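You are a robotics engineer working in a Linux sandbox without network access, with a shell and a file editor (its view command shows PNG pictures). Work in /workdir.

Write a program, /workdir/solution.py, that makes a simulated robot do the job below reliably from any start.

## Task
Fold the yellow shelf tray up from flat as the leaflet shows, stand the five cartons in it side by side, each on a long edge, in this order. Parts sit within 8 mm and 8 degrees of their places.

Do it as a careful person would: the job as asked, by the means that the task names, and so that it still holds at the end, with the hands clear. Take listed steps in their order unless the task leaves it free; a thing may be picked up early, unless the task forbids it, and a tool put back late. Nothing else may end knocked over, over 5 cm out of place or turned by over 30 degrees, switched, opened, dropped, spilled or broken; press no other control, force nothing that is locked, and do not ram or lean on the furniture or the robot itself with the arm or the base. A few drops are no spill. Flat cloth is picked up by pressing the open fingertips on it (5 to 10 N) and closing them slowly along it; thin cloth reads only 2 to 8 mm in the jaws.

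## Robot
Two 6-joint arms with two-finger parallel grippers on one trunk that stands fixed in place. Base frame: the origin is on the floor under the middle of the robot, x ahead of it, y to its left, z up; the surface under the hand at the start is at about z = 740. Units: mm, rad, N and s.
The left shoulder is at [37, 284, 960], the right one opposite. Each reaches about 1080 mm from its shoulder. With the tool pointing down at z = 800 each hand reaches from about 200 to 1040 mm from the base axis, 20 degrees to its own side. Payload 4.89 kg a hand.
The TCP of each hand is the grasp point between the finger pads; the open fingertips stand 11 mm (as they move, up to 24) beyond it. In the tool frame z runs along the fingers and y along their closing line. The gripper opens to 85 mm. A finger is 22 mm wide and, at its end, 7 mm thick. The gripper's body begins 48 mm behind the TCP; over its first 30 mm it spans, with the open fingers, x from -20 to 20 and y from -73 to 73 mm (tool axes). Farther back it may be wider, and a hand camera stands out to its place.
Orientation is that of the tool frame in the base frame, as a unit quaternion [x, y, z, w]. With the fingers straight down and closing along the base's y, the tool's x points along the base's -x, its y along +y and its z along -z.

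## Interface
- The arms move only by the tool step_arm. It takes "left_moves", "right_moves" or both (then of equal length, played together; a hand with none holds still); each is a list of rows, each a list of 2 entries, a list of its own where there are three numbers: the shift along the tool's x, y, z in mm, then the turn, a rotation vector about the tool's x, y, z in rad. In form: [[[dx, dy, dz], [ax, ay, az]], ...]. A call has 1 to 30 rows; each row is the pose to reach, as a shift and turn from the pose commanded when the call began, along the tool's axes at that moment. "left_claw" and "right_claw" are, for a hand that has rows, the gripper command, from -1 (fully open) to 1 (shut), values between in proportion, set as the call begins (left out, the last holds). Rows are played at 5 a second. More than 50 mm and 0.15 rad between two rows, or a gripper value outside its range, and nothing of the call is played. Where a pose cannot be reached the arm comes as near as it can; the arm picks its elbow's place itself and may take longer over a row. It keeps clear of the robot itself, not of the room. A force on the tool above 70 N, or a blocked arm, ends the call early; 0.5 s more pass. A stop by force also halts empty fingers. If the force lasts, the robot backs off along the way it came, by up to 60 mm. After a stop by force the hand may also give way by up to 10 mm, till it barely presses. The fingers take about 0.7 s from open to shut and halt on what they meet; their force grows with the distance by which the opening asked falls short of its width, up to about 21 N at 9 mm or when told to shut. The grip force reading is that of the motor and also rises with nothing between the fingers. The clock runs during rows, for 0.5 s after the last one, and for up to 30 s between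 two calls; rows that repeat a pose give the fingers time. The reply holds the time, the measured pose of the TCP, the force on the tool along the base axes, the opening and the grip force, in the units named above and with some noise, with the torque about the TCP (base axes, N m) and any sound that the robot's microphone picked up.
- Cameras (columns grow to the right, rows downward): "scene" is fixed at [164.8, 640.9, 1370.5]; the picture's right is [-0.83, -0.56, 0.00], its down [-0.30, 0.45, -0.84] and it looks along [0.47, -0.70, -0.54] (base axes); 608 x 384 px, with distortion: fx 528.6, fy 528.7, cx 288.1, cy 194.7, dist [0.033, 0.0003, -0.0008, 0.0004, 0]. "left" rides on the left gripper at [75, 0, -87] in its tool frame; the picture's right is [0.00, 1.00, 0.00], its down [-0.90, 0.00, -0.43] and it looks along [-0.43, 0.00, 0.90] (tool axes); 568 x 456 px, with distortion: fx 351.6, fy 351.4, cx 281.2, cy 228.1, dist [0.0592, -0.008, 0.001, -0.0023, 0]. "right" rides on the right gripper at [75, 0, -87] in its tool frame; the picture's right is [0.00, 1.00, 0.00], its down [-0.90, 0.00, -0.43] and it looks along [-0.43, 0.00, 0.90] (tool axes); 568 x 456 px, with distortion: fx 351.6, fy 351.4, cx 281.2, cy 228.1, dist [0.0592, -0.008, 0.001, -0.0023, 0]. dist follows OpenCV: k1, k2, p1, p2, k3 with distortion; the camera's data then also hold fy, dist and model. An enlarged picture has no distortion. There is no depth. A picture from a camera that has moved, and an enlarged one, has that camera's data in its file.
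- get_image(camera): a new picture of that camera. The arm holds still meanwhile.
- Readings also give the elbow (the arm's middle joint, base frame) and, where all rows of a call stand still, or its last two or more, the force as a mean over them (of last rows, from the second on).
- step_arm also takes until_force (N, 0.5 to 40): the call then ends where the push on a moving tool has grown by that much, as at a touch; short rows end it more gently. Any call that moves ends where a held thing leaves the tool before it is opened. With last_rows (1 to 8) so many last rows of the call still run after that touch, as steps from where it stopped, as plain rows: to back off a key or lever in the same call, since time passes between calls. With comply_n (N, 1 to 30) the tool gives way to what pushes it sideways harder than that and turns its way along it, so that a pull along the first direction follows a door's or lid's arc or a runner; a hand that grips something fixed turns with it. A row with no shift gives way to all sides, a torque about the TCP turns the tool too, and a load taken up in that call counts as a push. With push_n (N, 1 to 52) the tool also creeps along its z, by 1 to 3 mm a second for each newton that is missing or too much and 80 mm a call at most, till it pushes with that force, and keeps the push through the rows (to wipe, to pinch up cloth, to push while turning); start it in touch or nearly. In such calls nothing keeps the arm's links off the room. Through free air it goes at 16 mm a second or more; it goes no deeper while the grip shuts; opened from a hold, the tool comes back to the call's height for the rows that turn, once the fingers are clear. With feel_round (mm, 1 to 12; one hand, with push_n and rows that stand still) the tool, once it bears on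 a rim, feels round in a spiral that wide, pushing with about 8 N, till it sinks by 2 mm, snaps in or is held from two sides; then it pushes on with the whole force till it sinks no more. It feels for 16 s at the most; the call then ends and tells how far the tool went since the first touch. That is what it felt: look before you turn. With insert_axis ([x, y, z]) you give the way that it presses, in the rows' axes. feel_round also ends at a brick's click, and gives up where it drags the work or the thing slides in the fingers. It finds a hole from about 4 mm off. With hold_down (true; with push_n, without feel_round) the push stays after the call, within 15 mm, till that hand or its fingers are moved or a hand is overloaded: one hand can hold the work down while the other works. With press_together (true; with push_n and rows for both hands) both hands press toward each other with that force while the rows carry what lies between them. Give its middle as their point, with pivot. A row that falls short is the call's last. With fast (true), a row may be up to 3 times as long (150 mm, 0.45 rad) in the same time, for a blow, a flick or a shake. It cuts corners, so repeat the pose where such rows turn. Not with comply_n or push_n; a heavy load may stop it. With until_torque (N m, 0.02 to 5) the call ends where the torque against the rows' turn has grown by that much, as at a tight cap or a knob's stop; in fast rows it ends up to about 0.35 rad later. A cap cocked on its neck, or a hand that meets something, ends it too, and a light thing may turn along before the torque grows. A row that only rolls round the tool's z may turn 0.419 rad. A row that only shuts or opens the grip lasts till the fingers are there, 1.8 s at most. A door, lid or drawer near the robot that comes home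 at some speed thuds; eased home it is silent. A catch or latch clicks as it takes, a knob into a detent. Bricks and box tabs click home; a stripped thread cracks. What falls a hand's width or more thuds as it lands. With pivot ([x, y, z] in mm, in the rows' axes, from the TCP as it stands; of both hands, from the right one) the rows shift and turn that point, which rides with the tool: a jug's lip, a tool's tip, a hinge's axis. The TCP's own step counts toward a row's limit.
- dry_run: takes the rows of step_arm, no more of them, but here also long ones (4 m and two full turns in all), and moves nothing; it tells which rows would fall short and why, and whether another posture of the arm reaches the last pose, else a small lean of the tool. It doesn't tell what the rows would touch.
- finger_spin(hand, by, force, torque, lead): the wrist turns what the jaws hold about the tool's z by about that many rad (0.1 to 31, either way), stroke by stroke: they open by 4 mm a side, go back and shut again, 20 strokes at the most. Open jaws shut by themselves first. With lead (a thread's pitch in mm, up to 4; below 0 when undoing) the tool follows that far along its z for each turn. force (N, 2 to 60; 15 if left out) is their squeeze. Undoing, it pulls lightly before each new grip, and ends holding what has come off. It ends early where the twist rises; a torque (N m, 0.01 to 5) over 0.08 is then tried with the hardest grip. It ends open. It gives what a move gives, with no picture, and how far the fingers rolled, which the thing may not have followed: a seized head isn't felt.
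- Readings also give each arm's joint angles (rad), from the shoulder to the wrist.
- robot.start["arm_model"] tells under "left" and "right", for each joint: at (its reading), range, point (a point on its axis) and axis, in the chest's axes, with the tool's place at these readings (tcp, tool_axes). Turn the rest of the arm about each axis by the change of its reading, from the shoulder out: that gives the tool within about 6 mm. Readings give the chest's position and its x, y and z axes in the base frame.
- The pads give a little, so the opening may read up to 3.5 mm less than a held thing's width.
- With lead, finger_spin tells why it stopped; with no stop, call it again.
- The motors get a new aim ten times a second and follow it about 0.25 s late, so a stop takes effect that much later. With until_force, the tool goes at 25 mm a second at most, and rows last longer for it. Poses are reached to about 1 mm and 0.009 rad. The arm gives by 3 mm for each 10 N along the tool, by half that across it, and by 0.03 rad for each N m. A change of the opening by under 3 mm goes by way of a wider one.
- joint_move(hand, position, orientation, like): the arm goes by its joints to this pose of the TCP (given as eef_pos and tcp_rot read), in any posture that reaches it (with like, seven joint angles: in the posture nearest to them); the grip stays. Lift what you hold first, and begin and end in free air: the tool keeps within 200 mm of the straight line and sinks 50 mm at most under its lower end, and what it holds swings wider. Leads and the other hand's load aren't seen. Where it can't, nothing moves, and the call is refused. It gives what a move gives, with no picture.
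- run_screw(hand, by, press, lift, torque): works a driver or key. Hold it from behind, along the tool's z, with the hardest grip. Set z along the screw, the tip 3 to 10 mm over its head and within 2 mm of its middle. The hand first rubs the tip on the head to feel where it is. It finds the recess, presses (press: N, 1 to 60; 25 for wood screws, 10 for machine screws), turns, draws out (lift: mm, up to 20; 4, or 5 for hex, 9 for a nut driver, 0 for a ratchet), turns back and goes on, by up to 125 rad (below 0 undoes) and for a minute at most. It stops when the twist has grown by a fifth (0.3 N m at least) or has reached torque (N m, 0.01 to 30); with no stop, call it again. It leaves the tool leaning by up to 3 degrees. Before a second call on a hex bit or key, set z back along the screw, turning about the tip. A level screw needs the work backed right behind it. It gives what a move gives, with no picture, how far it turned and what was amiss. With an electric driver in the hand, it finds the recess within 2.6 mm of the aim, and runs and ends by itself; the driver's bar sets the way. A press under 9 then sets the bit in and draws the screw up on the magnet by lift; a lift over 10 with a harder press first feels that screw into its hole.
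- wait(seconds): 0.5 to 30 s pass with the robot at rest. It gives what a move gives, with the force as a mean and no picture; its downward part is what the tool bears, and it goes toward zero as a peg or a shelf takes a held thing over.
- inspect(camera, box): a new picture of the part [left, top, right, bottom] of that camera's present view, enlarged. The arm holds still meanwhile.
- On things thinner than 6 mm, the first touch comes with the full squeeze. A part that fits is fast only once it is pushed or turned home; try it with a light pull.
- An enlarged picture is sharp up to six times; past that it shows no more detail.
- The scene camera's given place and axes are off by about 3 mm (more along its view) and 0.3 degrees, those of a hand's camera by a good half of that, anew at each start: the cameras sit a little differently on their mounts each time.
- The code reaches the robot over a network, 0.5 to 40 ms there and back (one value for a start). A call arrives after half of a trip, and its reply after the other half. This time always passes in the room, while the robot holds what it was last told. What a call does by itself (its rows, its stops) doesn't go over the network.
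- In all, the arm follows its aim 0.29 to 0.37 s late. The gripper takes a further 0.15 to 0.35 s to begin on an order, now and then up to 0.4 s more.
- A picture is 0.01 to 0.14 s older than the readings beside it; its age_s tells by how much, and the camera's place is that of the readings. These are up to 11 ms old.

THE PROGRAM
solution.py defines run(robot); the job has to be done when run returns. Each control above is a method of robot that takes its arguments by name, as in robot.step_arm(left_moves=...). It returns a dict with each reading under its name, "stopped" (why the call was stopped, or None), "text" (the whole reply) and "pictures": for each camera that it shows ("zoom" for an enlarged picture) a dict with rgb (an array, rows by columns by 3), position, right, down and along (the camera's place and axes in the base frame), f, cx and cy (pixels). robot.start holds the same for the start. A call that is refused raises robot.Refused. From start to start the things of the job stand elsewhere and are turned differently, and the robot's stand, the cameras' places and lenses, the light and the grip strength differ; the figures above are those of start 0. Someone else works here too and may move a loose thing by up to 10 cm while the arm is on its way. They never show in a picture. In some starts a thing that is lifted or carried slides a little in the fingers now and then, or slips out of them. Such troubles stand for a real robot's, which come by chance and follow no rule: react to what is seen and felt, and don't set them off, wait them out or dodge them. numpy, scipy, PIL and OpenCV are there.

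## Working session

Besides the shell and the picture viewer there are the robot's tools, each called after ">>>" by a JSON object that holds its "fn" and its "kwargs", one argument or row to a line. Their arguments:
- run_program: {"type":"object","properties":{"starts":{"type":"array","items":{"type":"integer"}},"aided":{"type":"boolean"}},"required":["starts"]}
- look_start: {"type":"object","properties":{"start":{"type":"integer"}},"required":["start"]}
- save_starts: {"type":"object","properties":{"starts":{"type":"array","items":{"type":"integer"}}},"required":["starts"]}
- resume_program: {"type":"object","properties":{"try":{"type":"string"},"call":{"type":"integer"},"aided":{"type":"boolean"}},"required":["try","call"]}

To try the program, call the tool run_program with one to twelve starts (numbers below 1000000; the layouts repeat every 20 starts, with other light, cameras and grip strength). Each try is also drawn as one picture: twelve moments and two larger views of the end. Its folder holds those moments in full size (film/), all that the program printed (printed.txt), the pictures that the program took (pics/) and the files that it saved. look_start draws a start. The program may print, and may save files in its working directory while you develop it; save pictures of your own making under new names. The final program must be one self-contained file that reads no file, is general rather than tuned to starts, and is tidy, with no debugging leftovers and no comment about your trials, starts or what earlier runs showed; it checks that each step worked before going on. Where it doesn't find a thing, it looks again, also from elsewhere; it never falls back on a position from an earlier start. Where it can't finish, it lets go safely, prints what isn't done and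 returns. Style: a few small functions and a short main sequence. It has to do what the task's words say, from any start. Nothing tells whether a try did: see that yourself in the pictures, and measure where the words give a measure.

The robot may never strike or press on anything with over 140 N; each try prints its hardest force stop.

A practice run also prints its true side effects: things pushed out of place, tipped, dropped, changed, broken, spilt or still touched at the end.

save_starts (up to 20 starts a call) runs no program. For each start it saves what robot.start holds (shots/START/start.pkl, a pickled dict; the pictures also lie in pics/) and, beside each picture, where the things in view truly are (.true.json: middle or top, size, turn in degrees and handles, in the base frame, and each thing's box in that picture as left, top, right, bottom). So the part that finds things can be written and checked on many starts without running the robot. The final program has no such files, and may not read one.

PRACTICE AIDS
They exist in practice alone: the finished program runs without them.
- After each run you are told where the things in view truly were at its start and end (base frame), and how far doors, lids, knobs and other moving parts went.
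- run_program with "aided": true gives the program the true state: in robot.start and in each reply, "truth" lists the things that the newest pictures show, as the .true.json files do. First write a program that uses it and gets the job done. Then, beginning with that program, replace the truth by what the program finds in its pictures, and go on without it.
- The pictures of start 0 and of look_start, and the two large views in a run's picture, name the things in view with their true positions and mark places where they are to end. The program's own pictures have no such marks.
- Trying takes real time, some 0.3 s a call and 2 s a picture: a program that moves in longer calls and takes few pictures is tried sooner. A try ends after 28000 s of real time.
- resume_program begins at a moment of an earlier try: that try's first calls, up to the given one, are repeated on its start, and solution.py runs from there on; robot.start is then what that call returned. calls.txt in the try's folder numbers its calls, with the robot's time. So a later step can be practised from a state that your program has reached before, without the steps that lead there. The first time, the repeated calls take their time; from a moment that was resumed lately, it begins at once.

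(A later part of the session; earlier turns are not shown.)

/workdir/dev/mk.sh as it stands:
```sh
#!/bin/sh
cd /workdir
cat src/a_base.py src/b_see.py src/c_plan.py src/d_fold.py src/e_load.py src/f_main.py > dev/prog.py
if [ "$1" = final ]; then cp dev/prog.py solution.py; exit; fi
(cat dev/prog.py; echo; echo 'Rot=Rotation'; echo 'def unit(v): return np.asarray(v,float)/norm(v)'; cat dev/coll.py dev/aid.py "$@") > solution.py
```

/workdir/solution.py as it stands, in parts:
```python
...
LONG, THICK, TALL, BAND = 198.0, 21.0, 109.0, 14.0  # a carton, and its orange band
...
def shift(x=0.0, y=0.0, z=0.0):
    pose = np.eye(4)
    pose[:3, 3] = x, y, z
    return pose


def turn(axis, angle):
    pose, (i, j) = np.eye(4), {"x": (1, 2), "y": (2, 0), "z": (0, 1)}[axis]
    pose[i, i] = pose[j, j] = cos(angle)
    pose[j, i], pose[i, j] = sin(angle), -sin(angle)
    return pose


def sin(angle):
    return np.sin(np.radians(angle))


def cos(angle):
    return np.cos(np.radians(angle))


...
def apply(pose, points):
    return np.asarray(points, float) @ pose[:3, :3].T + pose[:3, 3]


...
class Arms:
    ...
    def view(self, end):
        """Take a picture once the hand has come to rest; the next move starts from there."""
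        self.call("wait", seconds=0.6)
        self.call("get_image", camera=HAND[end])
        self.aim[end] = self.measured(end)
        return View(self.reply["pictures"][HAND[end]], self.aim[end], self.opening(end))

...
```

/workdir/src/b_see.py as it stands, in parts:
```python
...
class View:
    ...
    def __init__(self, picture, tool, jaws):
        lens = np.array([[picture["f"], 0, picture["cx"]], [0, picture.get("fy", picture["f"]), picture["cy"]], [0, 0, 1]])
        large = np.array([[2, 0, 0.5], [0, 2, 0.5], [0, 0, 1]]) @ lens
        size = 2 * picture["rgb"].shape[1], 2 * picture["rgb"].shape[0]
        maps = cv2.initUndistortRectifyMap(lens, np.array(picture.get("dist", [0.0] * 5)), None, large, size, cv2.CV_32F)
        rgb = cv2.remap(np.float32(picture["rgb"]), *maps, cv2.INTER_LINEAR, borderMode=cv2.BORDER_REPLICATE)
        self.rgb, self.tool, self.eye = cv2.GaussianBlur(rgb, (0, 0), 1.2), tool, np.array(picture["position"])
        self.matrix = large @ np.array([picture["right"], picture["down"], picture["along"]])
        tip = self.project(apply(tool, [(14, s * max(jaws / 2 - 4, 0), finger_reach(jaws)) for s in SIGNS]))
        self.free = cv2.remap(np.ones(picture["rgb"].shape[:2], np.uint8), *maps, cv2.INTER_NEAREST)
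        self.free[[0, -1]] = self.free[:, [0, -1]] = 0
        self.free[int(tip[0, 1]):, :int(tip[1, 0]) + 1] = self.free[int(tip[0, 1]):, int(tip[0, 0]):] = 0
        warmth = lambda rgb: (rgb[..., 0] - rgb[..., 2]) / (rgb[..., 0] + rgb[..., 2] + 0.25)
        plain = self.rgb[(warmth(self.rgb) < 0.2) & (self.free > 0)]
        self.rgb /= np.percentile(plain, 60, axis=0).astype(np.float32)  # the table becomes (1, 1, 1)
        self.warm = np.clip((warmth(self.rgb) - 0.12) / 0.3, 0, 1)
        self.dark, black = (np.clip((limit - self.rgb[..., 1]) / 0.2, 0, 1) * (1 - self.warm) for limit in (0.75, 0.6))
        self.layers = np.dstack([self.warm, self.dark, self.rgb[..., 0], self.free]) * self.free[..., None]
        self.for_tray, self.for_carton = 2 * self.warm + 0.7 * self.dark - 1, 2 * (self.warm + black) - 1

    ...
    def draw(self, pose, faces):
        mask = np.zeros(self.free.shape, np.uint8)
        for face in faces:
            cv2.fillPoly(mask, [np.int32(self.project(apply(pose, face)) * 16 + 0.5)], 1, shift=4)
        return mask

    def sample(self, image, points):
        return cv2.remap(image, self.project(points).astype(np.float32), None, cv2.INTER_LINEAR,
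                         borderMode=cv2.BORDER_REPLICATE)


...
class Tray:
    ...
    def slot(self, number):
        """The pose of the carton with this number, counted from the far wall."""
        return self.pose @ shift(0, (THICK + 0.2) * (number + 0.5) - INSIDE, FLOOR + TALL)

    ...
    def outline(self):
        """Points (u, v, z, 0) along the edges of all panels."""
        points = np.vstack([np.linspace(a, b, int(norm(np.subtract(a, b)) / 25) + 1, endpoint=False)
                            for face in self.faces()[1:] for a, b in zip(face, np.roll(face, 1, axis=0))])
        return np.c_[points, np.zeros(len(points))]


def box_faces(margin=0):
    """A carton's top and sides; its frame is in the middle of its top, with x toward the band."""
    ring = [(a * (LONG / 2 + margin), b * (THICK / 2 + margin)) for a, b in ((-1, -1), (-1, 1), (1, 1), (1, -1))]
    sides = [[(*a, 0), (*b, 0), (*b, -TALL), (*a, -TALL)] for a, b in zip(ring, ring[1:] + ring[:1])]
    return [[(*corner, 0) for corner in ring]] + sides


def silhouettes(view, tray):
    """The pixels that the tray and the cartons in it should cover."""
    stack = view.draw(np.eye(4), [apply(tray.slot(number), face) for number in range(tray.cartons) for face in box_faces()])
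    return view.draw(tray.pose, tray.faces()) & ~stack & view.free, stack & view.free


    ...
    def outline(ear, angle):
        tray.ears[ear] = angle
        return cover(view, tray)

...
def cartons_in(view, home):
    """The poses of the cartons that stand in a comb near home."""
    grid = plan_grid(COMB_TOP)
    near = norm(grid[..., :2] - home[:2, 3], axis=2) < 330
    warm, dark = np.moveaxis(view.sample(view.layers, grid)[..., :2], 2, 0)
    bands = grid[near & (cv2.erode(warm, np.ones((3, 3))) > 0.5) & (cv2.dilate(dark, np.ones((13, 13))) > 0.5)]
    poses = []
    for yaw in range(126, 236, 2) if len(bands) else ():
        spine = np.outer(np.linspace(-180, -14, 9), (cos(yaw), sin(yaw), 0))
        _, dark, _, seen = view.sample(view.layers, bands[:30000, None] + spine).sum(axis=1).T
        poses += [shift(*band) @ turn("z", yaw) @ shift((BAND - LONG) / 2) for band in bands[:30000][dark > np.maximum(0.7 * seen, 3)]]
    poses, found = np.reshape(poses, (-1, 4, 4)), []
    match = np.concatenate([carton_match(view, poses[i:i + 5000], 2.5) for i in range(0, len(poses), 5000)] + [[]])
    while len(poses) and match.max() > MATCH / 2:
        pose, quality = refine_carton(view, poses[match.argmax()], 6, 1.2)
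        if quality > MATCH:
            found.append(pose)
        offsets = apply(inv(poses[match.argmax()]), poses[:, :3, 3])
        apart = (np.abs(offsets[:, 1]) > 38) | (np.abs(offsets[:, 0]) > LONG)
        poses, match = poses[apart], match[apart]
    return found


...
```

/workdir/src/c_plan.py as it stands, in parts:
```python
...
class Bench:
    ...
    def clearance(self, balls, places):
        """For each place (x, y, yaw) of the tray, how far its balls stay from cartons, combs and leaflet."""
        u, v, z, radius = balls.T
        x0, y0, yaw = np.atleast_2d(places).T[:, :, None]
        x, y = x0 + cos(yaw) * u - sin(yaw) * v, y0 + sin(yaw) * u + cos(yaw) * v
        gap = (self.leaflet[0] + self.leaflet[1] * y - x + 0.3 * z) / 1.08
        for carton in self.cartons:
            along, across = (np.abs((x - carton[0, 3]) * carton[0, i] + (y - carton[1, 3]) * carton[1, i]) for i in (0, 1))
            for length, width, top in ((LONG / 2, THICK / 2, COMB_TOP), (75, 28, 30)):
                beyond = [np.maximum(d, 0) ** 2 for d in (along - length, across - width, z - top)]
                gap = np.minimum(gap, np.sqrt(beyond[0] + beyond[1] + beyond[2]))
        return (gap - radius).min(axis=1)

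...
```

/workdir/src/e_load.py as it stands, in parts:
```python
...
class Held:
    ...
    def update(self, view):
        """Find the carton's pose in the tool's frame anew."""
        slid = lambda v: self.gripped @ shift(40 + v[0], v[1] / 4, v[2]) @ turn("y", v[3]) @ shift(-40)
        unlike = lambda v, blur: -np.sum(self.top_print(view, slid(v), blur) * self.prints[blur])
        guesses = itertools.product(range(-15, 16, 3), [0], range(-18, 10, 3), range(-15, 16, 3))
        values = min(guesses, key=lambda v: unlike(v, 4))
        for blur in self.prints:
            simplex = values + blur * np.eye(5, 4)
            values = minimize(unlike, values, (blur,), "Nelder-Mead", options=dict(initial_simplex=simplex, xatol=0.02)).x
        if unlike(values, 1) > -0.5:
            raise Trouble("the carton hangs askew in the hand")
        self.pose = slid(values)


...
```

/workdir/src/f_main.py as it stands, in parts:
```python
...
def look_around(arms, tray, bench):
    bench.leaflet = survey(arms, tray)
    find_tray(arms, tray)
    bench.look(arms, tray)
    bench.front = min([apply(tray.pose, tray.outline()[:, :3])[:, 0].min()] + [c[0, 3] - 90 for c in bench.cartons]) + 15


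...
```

View /workdir/dev/o.png

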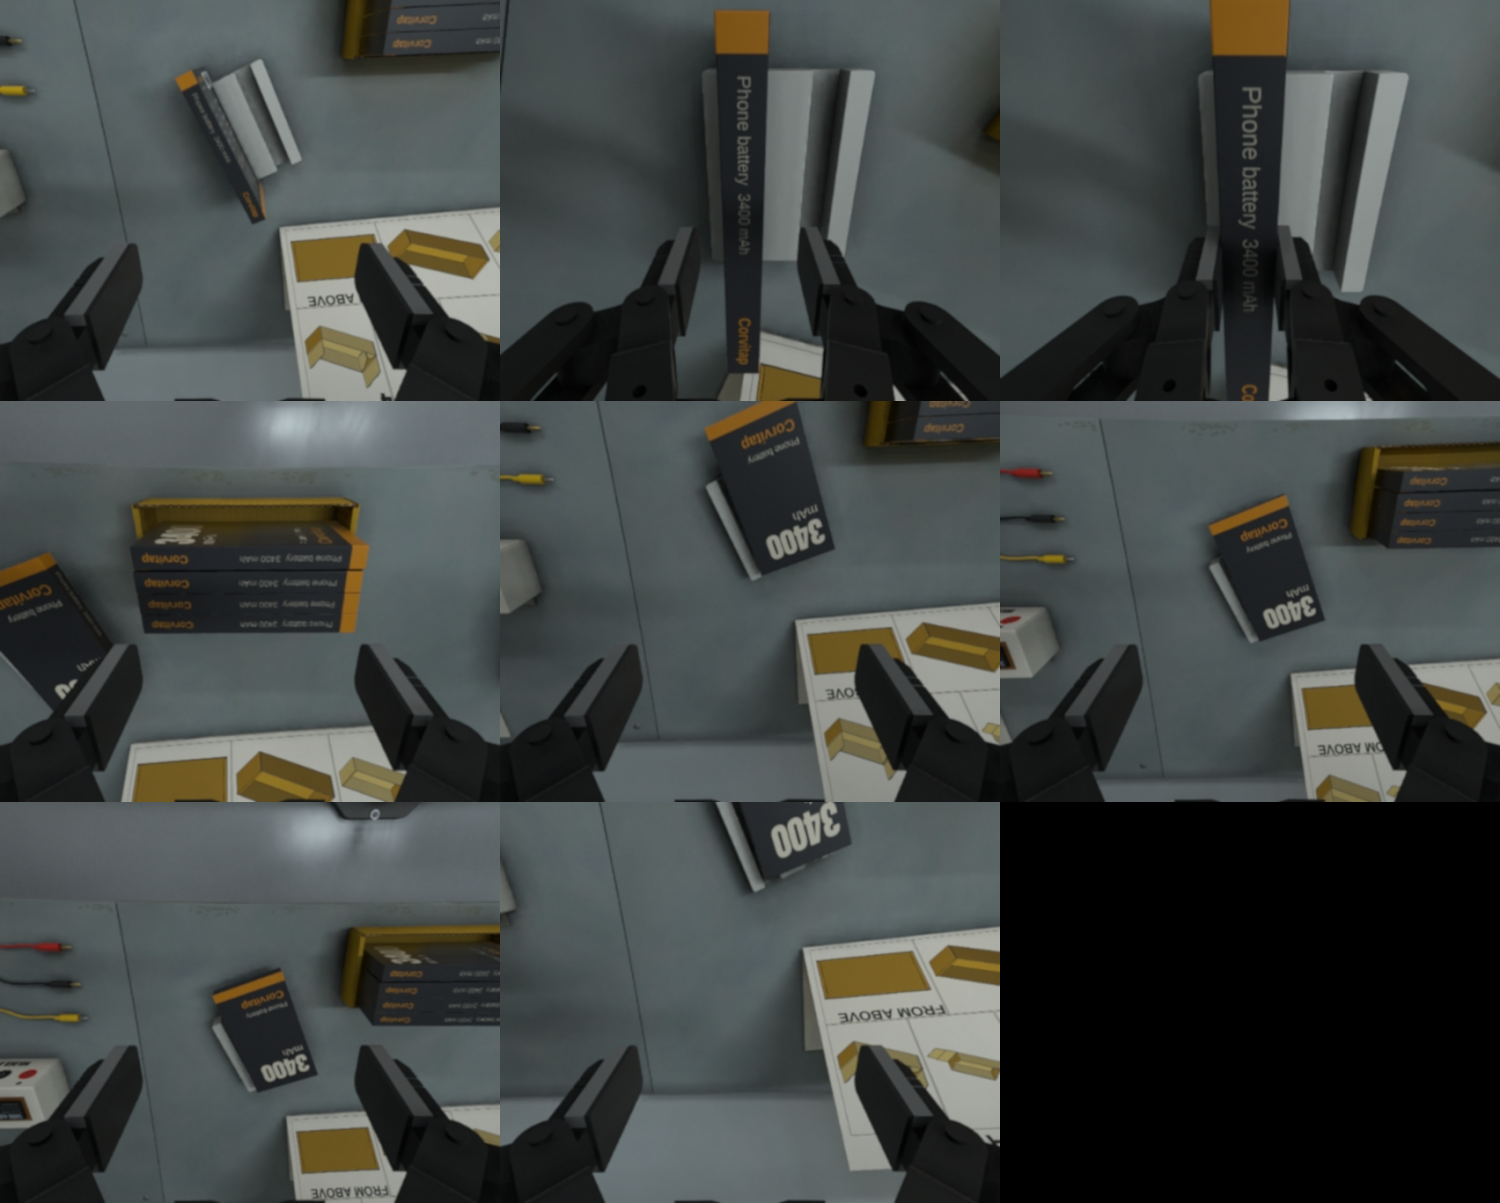

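```bash
cd /workdir; cp -r src dev/src_old3; dev/mk.sh; python3 -m pyflakes dev/prog.py 2>&1 | head; awk 'length>120{print FILENAME":"FNR": "length}' src/*.py; cat dev/x6.py; cat dev/x9.py; cat dev/coll.py | cut -c1-200 | head -60; cat runs/061_start77/calls.txt | sed -n '1,3p;415,440p' | cut -c1-160
```

```text
python3.13: No module named pyflakes
src/b_see.py:9: 123
src/b_see.py:12: 121
src/b_see.py:134: 124
src/b_see.py:310: 135
src/c_plan.py:51: 123
src/e_load.py:32: 122
src/f_main.py:9: 121

_stay=Arms.stay
def _s(self,end,rows=4,**o):
    if STATE.get('hook') and o.get('jaws')==THICK+4 and 1<=STATE['n']<=3:
        foot=self.carton.pose@shift(0,THICK/2,-TALL)
        self.move(end,[self.aim[end]@foot@turn('x',-a)@inv(foot) for a in (2,4,6.5)],step=3)
    return _stay(self,end,rows,**o)
Arms.stay=_s
_ss=stack_stands
def stack_stands(view,tray):
    r=_ss(view,tray); print('stack',tray.cartons,r,[(apply(inv(tray.pose),t['centre']).round(),t['tilt']) for t in tcartons(view.truth) if norm(np.subtract(t['centre'][:2],tray.place[:2]))<120],file=OUT); return r

_ft2=find_tray
def find_tray(arms,tray):
    v=_ft2(arms,tray)
    if 'hook' not in STATE: STATE['hook']=min(norm(tray.place-p) for p in ((615,-15,114),(591,-39,103)))<8
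    return v

def run(robot):
    arms=Arms(robot); tray=eared([720.1,-25.2,90.0]); end=-1
    radius,start=97,26
    arc = [(107.7 + radius * cos(a), radius * sin(a) - 22) for a in np.linspace(start, 82, 8)]
    def go(p,step=6): arms.move(end, behind_end(tray, end, p), step=step); angles(arms,f'{np.round(p[-1])}',tray,end)
    go(arc + [(115, 73), (104, 72), (92,65)])
    arms.call("wait", seconds=2.5)
    go([(112, 66), (200, 64), (200, 3)],12)
    watch(tray,end)
    crease_ridge(arms,tray,end); angles(arms,'creased',tray,end); roll_inner_wall(arms,tray,end); lock_end(arms,tray,end)
from scipy.spatial.distance import cdist as _cdist
def _seg(a,b,r,step=None):
    a,b=np.array(a,float),np.array(b,float); n=max(2,int(np.linalg.norm(b-a)/(step or r*.7))+2)
    return np.c_[np.linspace(a,b,n),np.full(n,r)]
_G={}
def grip_spheres(w):
    w=int(round(min(max(w,0),85)/5)*5)
    if w in _G: return _G[w]
    a=np.arcsin((w/2-5.7)/57.5); Fp=np.array([13.2+57.5*np.sin(a),-77.5+57.5*np.cos(a)]); Cp=Fp+[18,-6.5]
    d=np.radians(40)-a; K=np.array([30.6+31.5*np.cos(d)+3.76*np.sin(d),-83.5+31.5*np.sin(d)-3.76*np.cos(d)])
    tip=Fp[1]+44.3; S=[]
    for s in (1,-1):
        for x in (-7.5,0,7.5):
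            S.append(_seg((x,s*(w/2+3.5),tip-3.5),(x,s*(w/2+3.5),tip-36),3.7,4))
            S.append(_seg((x*.6,s*(w/2+9),tip-10),(x*.6,s*(w/2+9),tip-40),4.2,4))
            for A,B in ((Fp,Cp),(Cp,K),(K,(30.6,-83.5))): S.append(_seg((x,s*A[0],A[1]),(x,s*B[0],B[1]),6.5,6))
            S.append(_seg((x*1.75,s*Fp[0],Fp[1]),(x*1.75,s*13.2,-77.5),6.5,6))
        S.append(_seg((0,s*10,-62),(0,s*30,-95),13))
        S.append(_seg((-44,s*7,-94),(-44,s*7,-110),13))
    S+= [_seg((0,0,-130),(0,0,-200),39,12),np.array([[81,0,-99,20.]]),_seg((40,0,-122),(70,0,-108),7)]
    S+= [np.array([[27*np.cos(t),27*np.sin(t),-113,12] for t in np.arange(0,6.28,.5)])]
    _G[w]=np.vstack(S); return _G[w]
def arm_fk(M,q):
    T=np.eye(4); P=[];A=[]
    for i in range(7):
        p=T[:3,:3]@M['point'][i]+T[:3,3]; a=T[:3,:3]@M['axis'][i]; P.append(p);A.append(a)
        if i==2: continue
        R=Rot.from_rotvec(a*(q[i]-M['at'][i])).as_matrix(); D=np.eye(4); D[:3,:3]=R; D[:3,3]=p-R@p; T=D@T
    o=np.array([0,0,960.])
    return np.array(P)+o,np.array(A),T[:3,:3]@M['tcp']+T[:3,3]+o,T[:3,:3]@np.array(M['tool_axes']).T
def arm_ik(M,p,R,q):
    q=np.array(q,float)
    for it in range(40):
        P,A,t,Q=arm_fk(M,q); e=np.r_[p-t,300*Rot.from_matrix(R@Q.T).as_rotvec()]
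        if np.linalg.norm(e)<.5: break
        J=np.vstack([np.cross(A,t-P).T,300*A.T]); dq=np.linalg.solve(J.T@J+25*np.eye(7),J.T@e); q+=dq*min(1,.4/np.abs(dq).max())
    return q,np.linalg.norm(e)
def arm_spheres(M,q):
    P,A,t,Q=arm_fk(M,q); z=Q[:,2]; w2=t-242*z; n=unit(P[5]-P[4]); m=unit(w2-P[5])
    return np.vstack([_seg(P[1],P[3]+n*138,60),_seg(P[3]+n*138,P[3],60),_seg(P[3],P[4],44),_seg(P[4]-n*18,P[5],42),_seg(P[5]-m*18,w2,42),_seg(w2-z*18,w2+z*50,42)])
def hand_spheres(p,R,w):
    G=grip_spheres(w); return np.c_[G[:,:3]@R.T+p,G[:,3]]
def gap(A,B): return (_cdist(A[:,:3],B[:,:3])-A[:,3:]-B[:,3]).min()
def guard(b,paths,claws):
    M=b.r.start['arm_model'] if 'arm_model' in b.r.start else ARM_MODEL
    q={h:b.last[h+'_joint angles'] for h in M}; worst=(1e9,)
    for i in range(len(next(iter(paths.values())))):
        S={}
        for h in M:
            p,R=paths[h][i] if h in paths else b.cmd[h]
            q[h],_=arm_ik(M[h],p,R,q[h])
            w=(1-claws[h])*42.5 if h in claws else b.last[h+'_grip_width']
            S[h]=(hand_spheres(p,R,w),arm_spheres(M[h],q[h]))
        g=gap(S['left'][0],S['right'][0]); a=min(gap(np.vstack(S['left']),S['right'][1]),gap(S['left'][1],S['right'][0]))
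        worst=min(worst,(min(g,a),round(g),round(a),i))
    if worst[0]<12: print('CLOSE hand/arm/row',worst[1:])
    if worst[0]<2: raise RuntimeError('hands would meet')
ARM_MODEL={'left': {'at': [0.17052, 0.1857, 0.0, 1.65894, 1.84464, 1.5708, 0.17052], 'range': [[-2.96706, 2.96706], [-1.65806, 1.95477], [0.0, 0.0], [0.03491, 2.86234], [-1.15192, 4.76475], [-2.96706,
1 2.1 s step_arm
2 4.3 s step_arm
3 5.5 s wait
415 875.7 s step_arm
416 878.2 s step_arm
417 879.3 s wait
418 879.3 s get_image
419 882.0 s wait
420 882.0 s get_image
421 884.8 s step_arm
422 885.9 s wait
423 886.0 s get_image
424 889.3 s step_arm
425 890.4 s wait
426 890.4 s get_image
427 891.9 s step_arm
428 893.8 s step_arm
429 895.7 s step_arm
430 896.8 s wait
431 896.8 s get_image
432 898.5 s step_arm
433 899.6 s step_arm
434 900.9 s step_arm
435 905.0 s step_arm
436 906.1 s wait
437 906.1 s get_image
438 911.3 s step_arm
439 914.8 s step_arm
440 915.9 s wait
```

```bash
cd /workdir; python3 - <<'E'
def sub(f,a,b):
    s=open(f).read(); assert s.count(a)==1,(f,a,s.count(a)); open(f,'w').write(s.replace(a,b))
B='src/b_see.py'
sub(B,'''        lens = np.array([[picture["f"], 0, picture["cx"]], [0, picture.get("fy", picture["f"]), picture["cy"]], [0, 0, 1]])
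        large = np.array([[2, 0, 0.5], [0, 2, 0.5], [0, 0, 1]]) @ lens
        size = 2 * picture["rgb"].shape[1], 2 * picture["rgb"].shape[0]
        maps = cv2.initUndistortRectifyMap(lens, np.array(picture.get("dist", [0.0] * 5)), None, large, size, cv2.CV_32F)
''','''        fx, fy, distortion = picture["f"], picture.get("fy", picture["f"]), np.array(picture.get("dist", [0.0] * 5))
        lens = np.array([[fx, 0, picture["cx"]], [0, fy, picture["cy"]], [0, 0, 1]])
        large = np.array([[2, 0, 0.5], [0, 2, 0.5], [0, 0, 1]]) @ lens
        size = 2 * picture["rgb"].shape[1], 2 * picture["rgb"].shape[0]
        maps = cv2.initUndistortRectifyMap(lens, distortion, None, large, size, cv2.CV_32F)
''')
sub(B,'''    stack = view.draw(np.eye(4), [apply(tray.slot(number), face) for number in range(tray.cartons) for face in box_faces()])
''','''    faces = [apply(tray.slot(number), face) for number in range(tray.cartons) for face in box_faces()]
    stack = view.draw(np.eye(4), faces)
''')
sub(B,'''    poses = []
    for yaw in range(126, 236, 2) if len(bands) else ():
        spine = np.outer(np.linspace(-180, -14, 9), (cos(yaw), sin(yaw), 0))
        _, dark, _, seen = view.sample(view.layers, bands[:30000, None] + spine).sum(axis=1).T
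        poses += [shift(*band) @ turn("z", yaw) @ shift((BAND - LONG) / 2) for band in bands[:30000][dark > np.maximum(0.7 * seen, 3)]]
    poses, found = np.reshape(poses, (-1, 4, 4)), []
''','''    bands, poses, found = bands[:30000], [], []
    for yaw in range(126, 236, 2) if len(bands) else ():
        spine = np.outer(np.linspace(-180, -14, 9), (cos(yaw), sin(yaw), 0))
        _, dark, _, seen = view.sample(view.layers, bands[:, None] + spine).sum(axis=1).T
        likely = bands[dark > np.maximum(0.7 * seen, 3)]
        poses += [shift(*band) @ turn("z", yaw) @ shift((BAND - LONG) / 2) for band in likely]
    poses = np.reshape(poses, (-1, 4, 4))
''')
sub('src/c_plan.py','''            along, across = (np.abs((x - carton[0, 3]) * carton[0, i] + (y - carton[1, 3]) * carton[1, i]) for i in (0, 1))
''','''            dx, dy = x - carton[0, 3], y - carton[1, 3]
            along, across = (np.abs(dx * carton[0, i] + dy * carton[1, i]) for i in (0, 1))
''')
E_='src/e_load.py'
sub(E_,'''            simplex = values + blur * np.eye(5, 4)
            values = minimize(unlike, values, (blur,), "Nelder-Mead", options=dict(initial_simplex=simplex, xatol=0.02)).x
''','''            options = dict(initial_simplex=values + blur * np.eye(5, 4), xatol=0.02)
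            values = minimize(unlike, values, (blur,), "Nelder-Mead", options=options).x
''')
sub('src/f_main.py','''    bench.front = min([apply(tray.pose, tray.outline()[:, :3])[:, 0].min()] + [c[0, 3] - 90 for c in bench.cartons]) + 15
''','''    edges = apply(tray.pose, tray.outline()[:, :3])
    bench.front = min(edges[:, 0].min(), *(carton[0, 3] - 90 for carton in bench.cartons)) + 15
''')
E
dev/mk.sh final; awk 'length>120{print FILENAME":"FNR": "length}' src/*.py; python3 -c "import ast;ast.parse(open('solution.py').read())"; wc solution.py
```

```text
 1092  6677 50888 solution.py
```

>>> {"fn": "run_program", "kwargs": {
  "starts": [200,201,202,203,204,205,206,207,208,209,210,211]
}}

```text
start 200: the program ran to its end; ended at 894 s after 449 calls; force stops 0; side effects: none; picture: runs/062_start200/film.png
truly, at the start (base frame, mm): yellow shelf tray middle [591.0, -39.0, 741.0], turned 103.0 degrees; sealed battery carton middle [718.0, 324.0, 800.0], turned -33.0 degrees; sealed battery carton middle [688.0, 277.0, 800.0], turned -33.0 degrees; sealed battery carton middle [657.0, 230.0, 800.0], turned -33.0 degrees; sealed battery carton middle [648.0, -410.0, 800.0], turned -2.0 degrees; sealed battery carton middle [646.0, -466.0, 800.0], turned -2.0 degrees; carton comb middle [688.0, 277.0, 755.0], turned -123.0 degrees; carton comb middle [647.0, -438.0, 755.0], turned -92.0 degrees; yellow shelf tray right front ear middle [639.0, 105.0, 741.0], turned to 0.0 degrees (shut 90.0, open 0.0); yellow shelf tray right inner wall middle [548.0, 146.0, 741.0], turned to -0.0 degrees (shut 90.0, open 0.0); yellow shelf tray right wall top middle [554.0, 119.0, 741.0], turned to -0.0 degrees (shut 90.0, open 0.0); leaflet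 middle [853.0, -164.0, 873.0], turned -86.0 degrees; yellow shelf tray right outer wall middle [560.0, 92.0, 741.0], turned to 0.0 degrees (shut 90.0, open 0.0); yellow shelf tray left inner wall middle [635.0, -224.0, 741.0], turned to -0.0 degrees (shut 90.0, open 0.0); yellow shelf tray left wall top middle [628.0, -197.0, 741.0], turned to -0.0 degrees (shut 90.0, open 0.0); yellow shelf tray left outer wall middle [622.0, -169.0, 741.0], turned to 0.0 degrees (shut 90.0, open 0.0)
truly, at the end (base frame, mm): sealed battery carton middle [572.0, -38.0, 796.0], turned -90.0 degrees; sealed battery carton middle [593.0, -38.0, 796.0], turned -90.0 degrees; sealed battery carton middle [613.0, -37.0, 796.0], turned -90.0 degrees; sealed battery carton middle [552.0, -35.0, 796.0], turned -90.0 degrees; sealed battery carton middle [529.0, -36.0, 796.0], turned -90.0 degrees; carton comb middle [688.0, 277.0, 755.0], turned -123.0 degrees; carton comb middle [647.0, -438.0, 755.0], turned -92.0 degrees; yellow shelf tray right wall top middle [572.0, 69.0, 793.0], turned to 88.0 degrees (shut 90.0, open 0.0); yellow plug middle [626.0, -702.0, 746.0], turned 179.0 degrees
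truly, parts that move: yellow shelf tray right front ear turns from 90 (shut) to 0 (open) degrees: 0 at the start, -46.1 to 154.8 on the way, 89.5 at the end; yellow shelf tray right inner wall turns from 90 (shut) to 0 (open) degrees: -0 at the start, -0 to 92.4 on the way, 92.1 at the end; yellow shelf tray right wall top turns from 90 (shut) to 0 (open) degrees: -0 at the start, -0 to 103.7 on the way, 88 at the end; yellow shelf tray right outer wall turns from 90 (shut) to 0 (open) degrees: 0 at the start, 0 to 90.9 on the way, 89.5 at the end; yellow shelf tray left inner wall turns from 90 (shut) to 0 (open) degrees: -0 at the start, -0 to 92.4 on the way, 91.5 at the end; yellow shelf tray left wall top turns from 90 (shut) to 0 (open) degrees: -0 at the start, -0 to 103.5 on the way, 87.6 at the end; yellow shelf tray left outer wall turns from 90 (shut) to 0 (open) degrees: 0 at the start, -0.1 to 91 on the way, 89.5 at the end; yellow shelf tray left front ear turns from 90 (shut) to 0 (open) degrees: -0 at the start, -46.1 to 156.1 on the way, 89.5 at the end
The tray is folded and holds the five cartons.

start 201: the program ran to its end; ended at 904 s after 460 calls; force stops 0; side effects: none; picture: runs/062_start201/film.png
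truly, at the start (base frame, mm): yellow shelf tray middle [479.0, -46.0, 741.0], turned -85.0 degrees; sealed battery carton middle [538.0, 449.0, 800.0], turned 24.0 degrees; sealed battery carton middle [561.0, 398.0, 800.0], turned 24.0 degrees; sealed battery carton middle [584.0, 346.0, 800.0], turned 24.0 degrees; sealed battery carton middle [603.0, -286.0, 800.0], turned 20.0 degrees; sealed battery carton middle [622.0, -339.0, 800.0], turned 20.0 degrees; carton comb middle [561.0, 398.0, 755.0], turned -66.0 degrees; yellow shelf tray right back ear middle [571.0, -167.0, 741.0], turned to 0.0 degrees (shut 90.0, open 0.0); yellow shelf tray right wall top middle [495.0, -207.0, 741.0], turned to -0.0 degrees (shut 90.0, open 0.0); yellow shelf tray right inner wall middle [497.0, -235.0, 741.0], turned to -0.0 degrees (shut 90.0, open 0.0); yellow shelf tray right outer wall middle [492.0, -179.0, 741.0], turned to 0.0 degrees (shut 90.0, open 0.0); carton comb middle [612.0, -313.0, 755.0], turned -70.0 degrees; yellow shelf tray right front ear middle [413.0, -182.0, 741.0], turned to 0.0 degrees (shut 90.0, open 0.0); yellow shelf tray back wall middle [560.0, -38.0, 741.0], turned to -0.0 degrees (shut 90.0, open 0.0); yellow shelf tray left inner wall middle [461.0, 144.0, 741.0], turned to -0.0 degrees (shut 90.0, open 0.0); yellow shelf tray left back ear middle [546.0, 91.0, 741.0], turned to 0.0 degrees (shut 90.0, open 0.0)
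truly, at the end (base frame, mm): sealed battery carton middle [464.0, -17.0, 796.0], turned -91.0 degrees; sealed battery carton middle [484.0, -17.0, 796.0], turned -91.0 degrees; sealed battery carton middle [505.0, -16.0, 796.0], turned -91.0 degrees; sealed battery carton middle [443.0, -14.0, 796.0], turned -91.0 degrees; sealed battery carton middle [422.0, -15.0, 796.0], turned -91.0 degrees; carton comb middle [612.0, -313.0, 755.0], turned -70.0 degrees; carton comb middle [561.0, 398.0, 755.0], turned -66.0 degrees; yellow shelf tray right wall top middle [459.0, -121.0, 793.0], turned to 88.9 degrees (shut 90.0, open 0.0); yellow shelf tray right outer wall middle [459.0, -123.0, 767.0], turned to 89.5 degrees (shut 90.0, open 0.0)
truly, parts that move: yellow shelf tray right back ear turns from 90 (shut) to 0 (open) degrees: 0 at the start, -38.5 to 153.8 on the way, 89.5 at the end; yellow shelf tray right wall top turns from 90 (shut) to 0 (open) degrees: -0 at the start, -0 to 103.6 on the way, 88.9 at the end; yellow shelf tray right inner wall turns from 90 (shut) to 0 (open) degrees: -0 at the start, -0 to 97.9 on the way, 91.3 at the end; yellow shelf tray right outer wall turns from 90 (shut) to 0 (open) degrees: 0 at the start, 0 to 91 on the way, 89.5 at the end; yellow shelf tray right front ear turns from 90 (shut) to 0 (open) degrees: 0 at the start, -46.3 to 152.1 on the way, 89.5 at the end; yellow shelf tray back wall turns from 90 (shut) to 0 (open) degrees: -0 at the start, -0 to 152.3 on the way, 90.4 at the end; yellow shelf tray left inner wall turns from 90 (shut) to 0 (open) degrees: -0 at the start, -0 to 106.5 on the way, 91.2 at the end; yellow shelf tray left back ear turns from 90 (shut) to 0 (open) degrees: 0 at the start, -38.5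 to 156 on the way, 89.5 at the end
The tray is folded and holds the five cartons.

start 202: the program ran to its end; ended at 967 s after 486 calls; force stops 0; side effects: none; picture: runs/062_start202/film.png
truly, at the start (base frame, mm): yellow shelf tray middle [605.0, -3.0, 741.0], turned 115.0 degrees; sealed battery carton middle [612.0, 362.0, 800.0], turned 23.0 degrees; sealed battery carton middle [634.0, 311.0, 800.0], turned 23.0 degrees; sealed battery carton middle [656.0, 259.0, 800.0], turned 23.0 degrees; sealed battery carton middle [518.0, -248.0, 800.0], turned -4.0 degrees; sealed battery carton middle [514.0, -304.0, 800.0], turned -4.0 degrees; carton comb middle [634.0, 311.0, 755.0], turned -67.0 degrees; yellow shelf tray right front ear middle [622.0, 148.0, 741.0], turned to 0.0 degrees (shut 90.0, open 0.0); carton comb middle [516.0, -276.0, 755.0], turned -94.0 degrees; yellow shelf tray left back ear middle [589.0, -154.0, 741.0], turned to 0.0 degrees (shut 90.0, open 0.0); yellow shelf tray left inner wall middle [686.0, -175.0, 741.0], turned to -0.0 degrees (shut 90.0, open 0.0); yellow shelf tray left wall top middle [674.0, -150.0, 741.0], turned to -0.0 degrees (shut 90.0, open 0.0); yellow shelf tray right inner wall middle [524.0, 169.0, 741.0], turned to -0.0 degrees (shut 90.0, open 0.0); yellow shelf tray left outer wall middle [662.0, -124.0, 741.0], turned to 0.0 degrees (shut 90.0, open 0.0); yellow shelf tray right wall top middle [536.0, 144.0, 741.0], turned to -0.0 degrees (shut 90.0, open 0.0); yellow shelf tray right outer wall middle [548.0, 118.0, 741.0], turned to 0.0 degrees (shut 90.0, open 0.0)
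truly, at the end (base frame, mm): sealed battery carton middle [722.0, 28.0, 796.0], turned -91.0 degrees; sealed battery carton middle [742.0, 28.0, 796.0], turned -91.0 degrees; sealed battery carton middle [763.0, 28.0, 796.0], turned -91.0 degrees; sealed battery carton middle [701.0, 29.0, 796.0], turned -91.0 degrees; sealed battery carton middle [679.0, 29.0, 796.0], turned -91.0 degrees; carton comb middle [516.0, -276.0, 755.0], turned -94.0 degrees; carton comb middle [634.0, 311.0, 755.0], turned -67.0 degrees; yellow shelf tray right wall top middle [721.0, 132.0, 793.0], turned to 88.1 degrees (shut 90.0, open 0.0); yellow shelf tray right outer wall middle [721.0, 134.0, 767.0], turned to 89.5 degrees (shut 90.0, open 0.0); yellow shelf tray right inner wall middle [721.0, 129.0, 768.0], turned to 91.1 degrees (shut 90.0, open 0.0)
truly, parts that move: yellow shelf tray right front ear turns from 90 (shut) to 0 (open) degrees: 0 at the start, -50.7 to 156.4 on the way, 89.5 at the end; yellow shelf tray left back ear turns from 90 (shut) to 0 (open) degrees: 0 at the start, -34.8 to 153.3 on the way, 89.5 at the end; yellow shelf tray left inner wall turns from 90 (shut) to 0 (open) degrees: -0 at the start, -0 to 94.5 on the way, 92.8 at the end; yellow shelf tray left wall top turns from 90 (shut) to 0 (open) degrees: -0 at the start, -0 to 103.6 on the way, 87.2 at the end; yellow shelf tray right inner wall turns from 90 (shut) to 0 (open) degrees: -0 at the start, -0 to 102.3 on the way, 91.1 at the end; yellow shelf tray left outer wall turns from 90 (shut) to 0 (open) degrees: 0 at the start, 0 to 90.6 on the way, 89.5 at the end; yellow shelf tray right wall top turns from 90 (shut) to 0 (open) degrees: -0 at the start, -0 to 102.9 on the way,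 88.1 at the end; yellow shelf tray right outer wall turns from 90 (shut) to 0 (open) degrees: 0 at the start, -0.1 to 91 on the way, 89.5 at the end
The tray is folded and holds the five cartons.

start 203: the program ran to its end; ended at 906 s after 481 calls; force stops 0; side effects: none; picture: runs/062_start203/film.png
truly, at the start (base frame, mm): yellow shelf tray middle [548.0, 2.0, 741.0], turned -126.0 degrees; sealed battery carton middle [423.0, 397.0, 800.0], turned 9.0 degrees; sealed battery carton middle [432.0, 341.0, 800.0], turned 9.0 degrees; sealed battery carton middle [440.0, 286.0, 800.0], turned 9.0 degrees; sealed battery carton middle [455.0, -358.0, 800.0], turned -33.0 degrees; sealed battery carton middle [424.0, -404.0, 800.0], turned -33.0 degrees; yellow shelf tray right back ear middle [536.0, -149.0, 741.0], turned to 0.0 degrees (shut 90.0, open 0.0); yellow shelf tray right inner wall middle [436.0, -151.0, 741.0], turned to -0.0 degrees (shut 90.0, open 0.0); yellow shelf tray left front ear middle [561.0, 154.0, 741.0], turned to -0.0 degrees (shut 90.0, open 0.0); yellow shelf tray right wall top middle [452.0, -129.0, 741.0], turned to -0.0 degrees (shut 90.0, open 0.0); yellow shelf tray right outer wall middle [469.0, -106.0, 741.0], turned to 0.0 degrees (shut 90.0, open 0.0); carton comb middle [432.0, 341.0, 755.0], turned -81.0 degrees; carton comb middle [439.0, -381.0, 755.0], turned -123.0 degrees; yellow shelf tray back wall middle [614.0, -46.0, 741.0], turned to -0.0 degrees (shut 90.0, open 0.0); yellow shelf tray left wall top middle [644.0, 133.0, 741.0], turned to -0.0 degrees (shut 90.0, open 0.0); yellow shelf tray left outer wall middle [627.0, 111.0, 741.0], turned to 0.0 degrees (shut 90.0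, open 0.0)
truly, at the end (base frame, mm): yellow shelf tray middle [515.0, -50.0, 741.0], turned -90.0 degrees; sealed battery carton middle [517.0, -49.0, 796.0], turned -90.0 degrees; sealed battery carton middle [538.0, -47.0, 796.0], turned -90.0 degrees; sealed battery carton middle [558.0, -49.0, 796.0], turned -90.0 degrees; sealed battery carton middle [497.0, -48.0, 796.0], turned -90.0 degrees; sealed battery carton middle [473.0, -47.0, 796.0], turned -90.0 degrees; carton comb middle [439.0, -381.0, 755.0], turned -123.0 degrees; carton comb middle [432.0, 341.0, 755.0], turned -81.0 degrees; yellow shelf tray right wall top middle [515.0, -156.0, 793.0], turned to 87.9 degrees (shut 90.0, open 0.0); yellow shelf tray right outer wall middle [515.0, -158.0, 767.0], turned to 89.5 degrees (shut 90.0, open 0.0)
truly, parts that move: yellow shelf tray right back ear turns from 90 (shut) to 0 (open) degrees: 0 at the start, -54.4 to 154.6 on the way, 89.5 at the end; yellow shelf tray right inner wall turns from 90 (shut) to 0 (open) degrees: -0 at the start, -0 to 105.1 on the way, 91.2 at the end; yellow shelf tray left front ear turns from 90 (shut) to 0 (open) degrees: -0 at the start, -45.5 to 157.7 on the way, 89.5 at the end; yellow shelf tray right wall top turns from 90 (shut) to 0 (open) degrees: -0 at the start, -0 to 101.4 on the way, 87.9 at the end; yellow shelf tray right outer wall turns from 90 (shut) to 0 (open) degrees: 0 at the start, -0.1 to 91.1 on the way, 89.5 at the end; yellow shelf tray back wall turns from 90 (shut) to 0 (open) degrees: -0 at the start, -0 to 156 on the way, 90.9 at the end; yellow shelf tray left wall top turns from 90 (shut) to 0 (open) degrees: -0 at the start, -0 to 103 on the way, 89.2 at the end; yellow shelf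 tray left outer wall turns from 90 (shut) to 0 (open) degrees: 0 at the start, -0.1 to 91 on the way, 89.5 at the end
The tray is folded and holds the five cartons.

start 204: the program ran to its end; ended at 1020 s after 526 calls; force stops 0; side effects: none; picture: runs/062_start204/film.png
truly, at the start (base frame, mm): yellow shelf tray middle [586.0, -168.0, 741.0], turned 126.0 degrees; sealed battery carton middle [656.0, 187.0, 800.0], turned -38.0 degrees; sealed battery carton middle [621.0, 143.0, 800.0], turned -38.0 degrees; sealed battery carton middle [587.0, 98.0, 800.0], turned -38.0 degrees; sealed battery carton middle [540.0, -420.0, 800.0], turned -13.0 degrees; sealed battery carton middle [528.0, -475.0, 800.0], turned -13.0 degrees; carton comb middle [621.0, 143.0, 755.0], turned -128.0 degrees; yellow shelf tray right front ear middle [574.0, -16.0, 741.0], turned to 0.0 degrees (shut 90.0, open 0.0); yellow shelf tray front wall middle [652.0, -120.0, 741.0], turned to -0.0 degrees (shut 90.0, open 0.0); yellow shelf tray right wall top middle [491.0, -36.0, 741.0], turned to -0.0 degrees (shut 90.0, open 0.0); yellow shelf tray right outer wall middle [507.0, -59.0, 741.0], turned to 0.0 degrees (shut 90.0, open 0.0); yellow shelf tray right inner wall middle [474.0, -14.0, 741.0], turned to -0.0 degrees (shut 90.0, open 0.0); carton comb middle [534.0, -447.0, 755.0], turned -103.0 degrees; yellow shelf tray left back ear middle [598.0, -319.0, 741.0], turned to 0.0 degrees (shut 90.0, open 0.0); yellow shelf tray left inner wall middle [698.0, -321.0, 741.0], turned to -0.0 degrees (shut 90.0, open 0.0); yellow shelf tray right back ear middle [446.0, -109.0, 741.0], turned to 0.0 degrees (shut 90.0, open 0.0)
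truly, at the end (base frame, mm): yellow shelf tray middle [528.0, -70.0, 741.0], turned 95.0 degrees; sealed battery carton middle [530.0, -67.0, 796.0], turned -85.0 degrees; sealed battery carton middle [550.0, -66.0, 796.0], turned -85.0 degrees; sealed battery carton middle [571.0, -64.0, 796.0], turned -85.0 degrees; sealed battery carton middle [509.0, -70.0, 796.0], turned -85.0 degrees; sealed battery carton middle [488.0, -71.0, 796.0], turned -85.0 degrees; carton comb middle [621.0, 143.0, 755.0], turned -128.0 degrees; carton comb middle [534.0, -447.0, 755.0], turned -103.0 degrees; yellow shelf tray right wall top middle [518.0, 36.0, 793.0], turned to 88.3 degrees (shut 90.0, open 0.0); yellow shelf tray right outer wall middle [518.0, 38.0, 767.0], turned to 89.5 degrees (shut 90.0, open 0.0); yellow shelf tray front wall middle [583.0, -65.0, 767.0], turned to 90.9 degrees (shut 90.0, open 0.0); yellow shelf tray left wall top middle [538.0, -175.0, 793.0], turned to 87.6 degrees (shut 90.0, open 0.0)
truly, parts that move: yellow shelf tray right front ear turns from 90 (shut) to 0 (open) degrees: 0 at the start, -48.4 to 151.2 on the way, 89.5 at the end; yellow shelf tray front wall turns from 90 (shut) to 0 (open) degrees: -0 at the start, -0 to 154.5 on the way, 90.9 at the end; yellow shelf tray right wall top turns from 90 (shut) to 0 (open) degrees: -0 at the start, -0 to 104 on the way, 88.3 at the end; yellow shelf tray right outer wall turns from 90 (shut) to 0 (open) degrees: 0 at the start, 0 to 90.8 on the way, 89.5 at the end; yellow shelf tray right inner wall turns from 90 (shut) to 0 (open) degrees: -0 at the start, -0 to 107.2 on the way, 90.9 at the end; yellow shelf tray left back ear turns from 90 (shut) to 0 (open) degrees: 0 at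 the start, -49.8 to 155.5 on the way, 89.5 at the end; yellow shelf tray left inner wall turns from 90 (shut) to 0 (open) degrees: -0 at the start, -0 to 106.9 on the way, 92.5 at the end; yellow shelf tray right back ear turns from 90 (shut) to 0 (open) degrees: 0 at the start, -49.8 to 154.2 on the way, 89.5 at the end
Trouble: the cartons do not stand side by side in the tray.
The tray is folded and holds the five cartons.

start 205: the program ran to its end; ended at 938 s after 468 calls; force stops 0; side effects: none; picture: runs/062_start205/film.png
truly, at the start (base frame, mm): yellow shelf tray middle [653.0, 11.0, 741.0], turned -116.0 degrees; sealed battery carton middle [710.0, 418.0, 800.0], turned 23.0 degrees; sealed battery carton middle [731.0, 366.0, 800.0], turned 23.0 degrees; sealed battery carton middle [753.0, 315.0, 800.0], turned 23.0 degrees; sealed battery carton middle [632.0, -310.0, 800.0], turned -12.0 degrees; sealed battery carton middle [621.0, -365.0, 800.0], turned -12.0 degrees; yellow shelf tray right inner wall middle [568.0, -159.0, 741.0], turned to -0.0 degrees (shut 90.0, open 0.0); yellow shelf tray right wall top middle [581.0, -134.0, 741.0], turned to -0.0 degrees (shut 90.0, open 0.0); yellow shelf tray right outer wall middle [594.0, -109.0, 741.0], turned to 0.0 degrees (shut 90.0, open 0.0); carton comb middle [626.0, -338.0, 755.0], turned -102.0 degrees; yellow shelf tray right back ear middle [667.0, -140.0, 741.0], turned to 0.0 degrees (shut 90.0, open 0.0); yellow shelf tray right front ear middle [524.0, -69.0, 741.0], turned to 0.0 degrees (shut 90.0, open 0.0); carton comb middle [731.0, 366.0, 755.0], turned -67.0 degrees; yellow shelf tray left front ear middle [640.0, 162.0, 741.0], turned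 to -0.0 degrees (shut 90.0, open 0.0); yellow shelf tray left inner wall middle [738.0, 181.0, 741.0], turned to -0.0 degrees (shut 90.0, open 0.0); yellow shelf tray left wall top middle [726.0, 156.0, 741.0], turned to -0.0 degrees (shut 90.0, open 0.0)
truly, at the end (base frame, mm): sealed battery carton middle [633.0, -29.0, 796.0], turned -91.0 degrees; sealed battery carton middle [653.0, -28.0, 796.0], turned -91.0 degrees; sealed battery carton middle [674.0, -29.0, 796.0], turned -91.0 degrees; sealed battery carton middle [612.0, -29.0, 796.0], turned -91.0 degrees; sealed battery carton middle [591.0, -28.0, 796.0], turned -91.0 degrees; carton comb middle [626.0, -337.0, 755.0], turned -101.0 degrees; carton comb middle [731.0, 366.0, 755.0], turned -67.0 degrees; yellow shelf tray right wall top middle [631.0, -136.0, 793.0], turned to 87.6 degrees (shut 90.0, open 0.0); yellow shelf tray right outer wall middle [631.0, -138.0, 767.0], turned to 89.5 degrees (shut 90.0, open 0.0); yellow plug middle [626.0, -602.0, 746.0], turned 179.0 degrees; black plug middle [566.0, -601.0, 746.0], turned 179.0 degrees
truly, parts that move: yellow shelf tray right inner wall turns from 90 (shut) to 0 (open) degrees: -0 at the start, -0 to 106.4 on the way, 91.6 at the end; yellow shelf tray right wall top turns from 90 (shut) to 0 (open) degrees: -0 at the start, -0 to 103.5 on the way, 87.6 at the end; yellow shelf tray right outer wall turns from 90 (shut) to 0 (open) degrees: 0 at the start, 0 to 90.9 on the way, 89.5 at the end; yellow shelf tray right back ear turns from 90 (shut) to 0 (open) degrees: 0 at the start, -52.4 to 155 on the way, 89.5 at the end; yellow shelf tray right front ear turns from 90 (shut) to 0 (open) degrees: 0 at the start, -32.8 to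 158.6 on the way, 89.5 at the end; yellow shelf tray left front ear turns from 90 (shut) to 0 (open) degrees: -0 at the start, -32.8 to 149.5 on the way, 89.5 at the end; yellow shelf tray left inner wall turns from 90 (shut) to 0 (open) degrees: -0 at the start, -0 to 107 on the way, 91.5 at the end; yellow shelf tray left wall top turns from 90 (shut) to 0 (open) degrees: -0 at the start, -0 to 103.9 on the way, 88.7 at the end
The tray is folded and holds the five cartons.

start 206: the program ran to its end; ended at 947 s after 483 calls; force stops 0; side effects: none; picture: runs/062_start206/film.png
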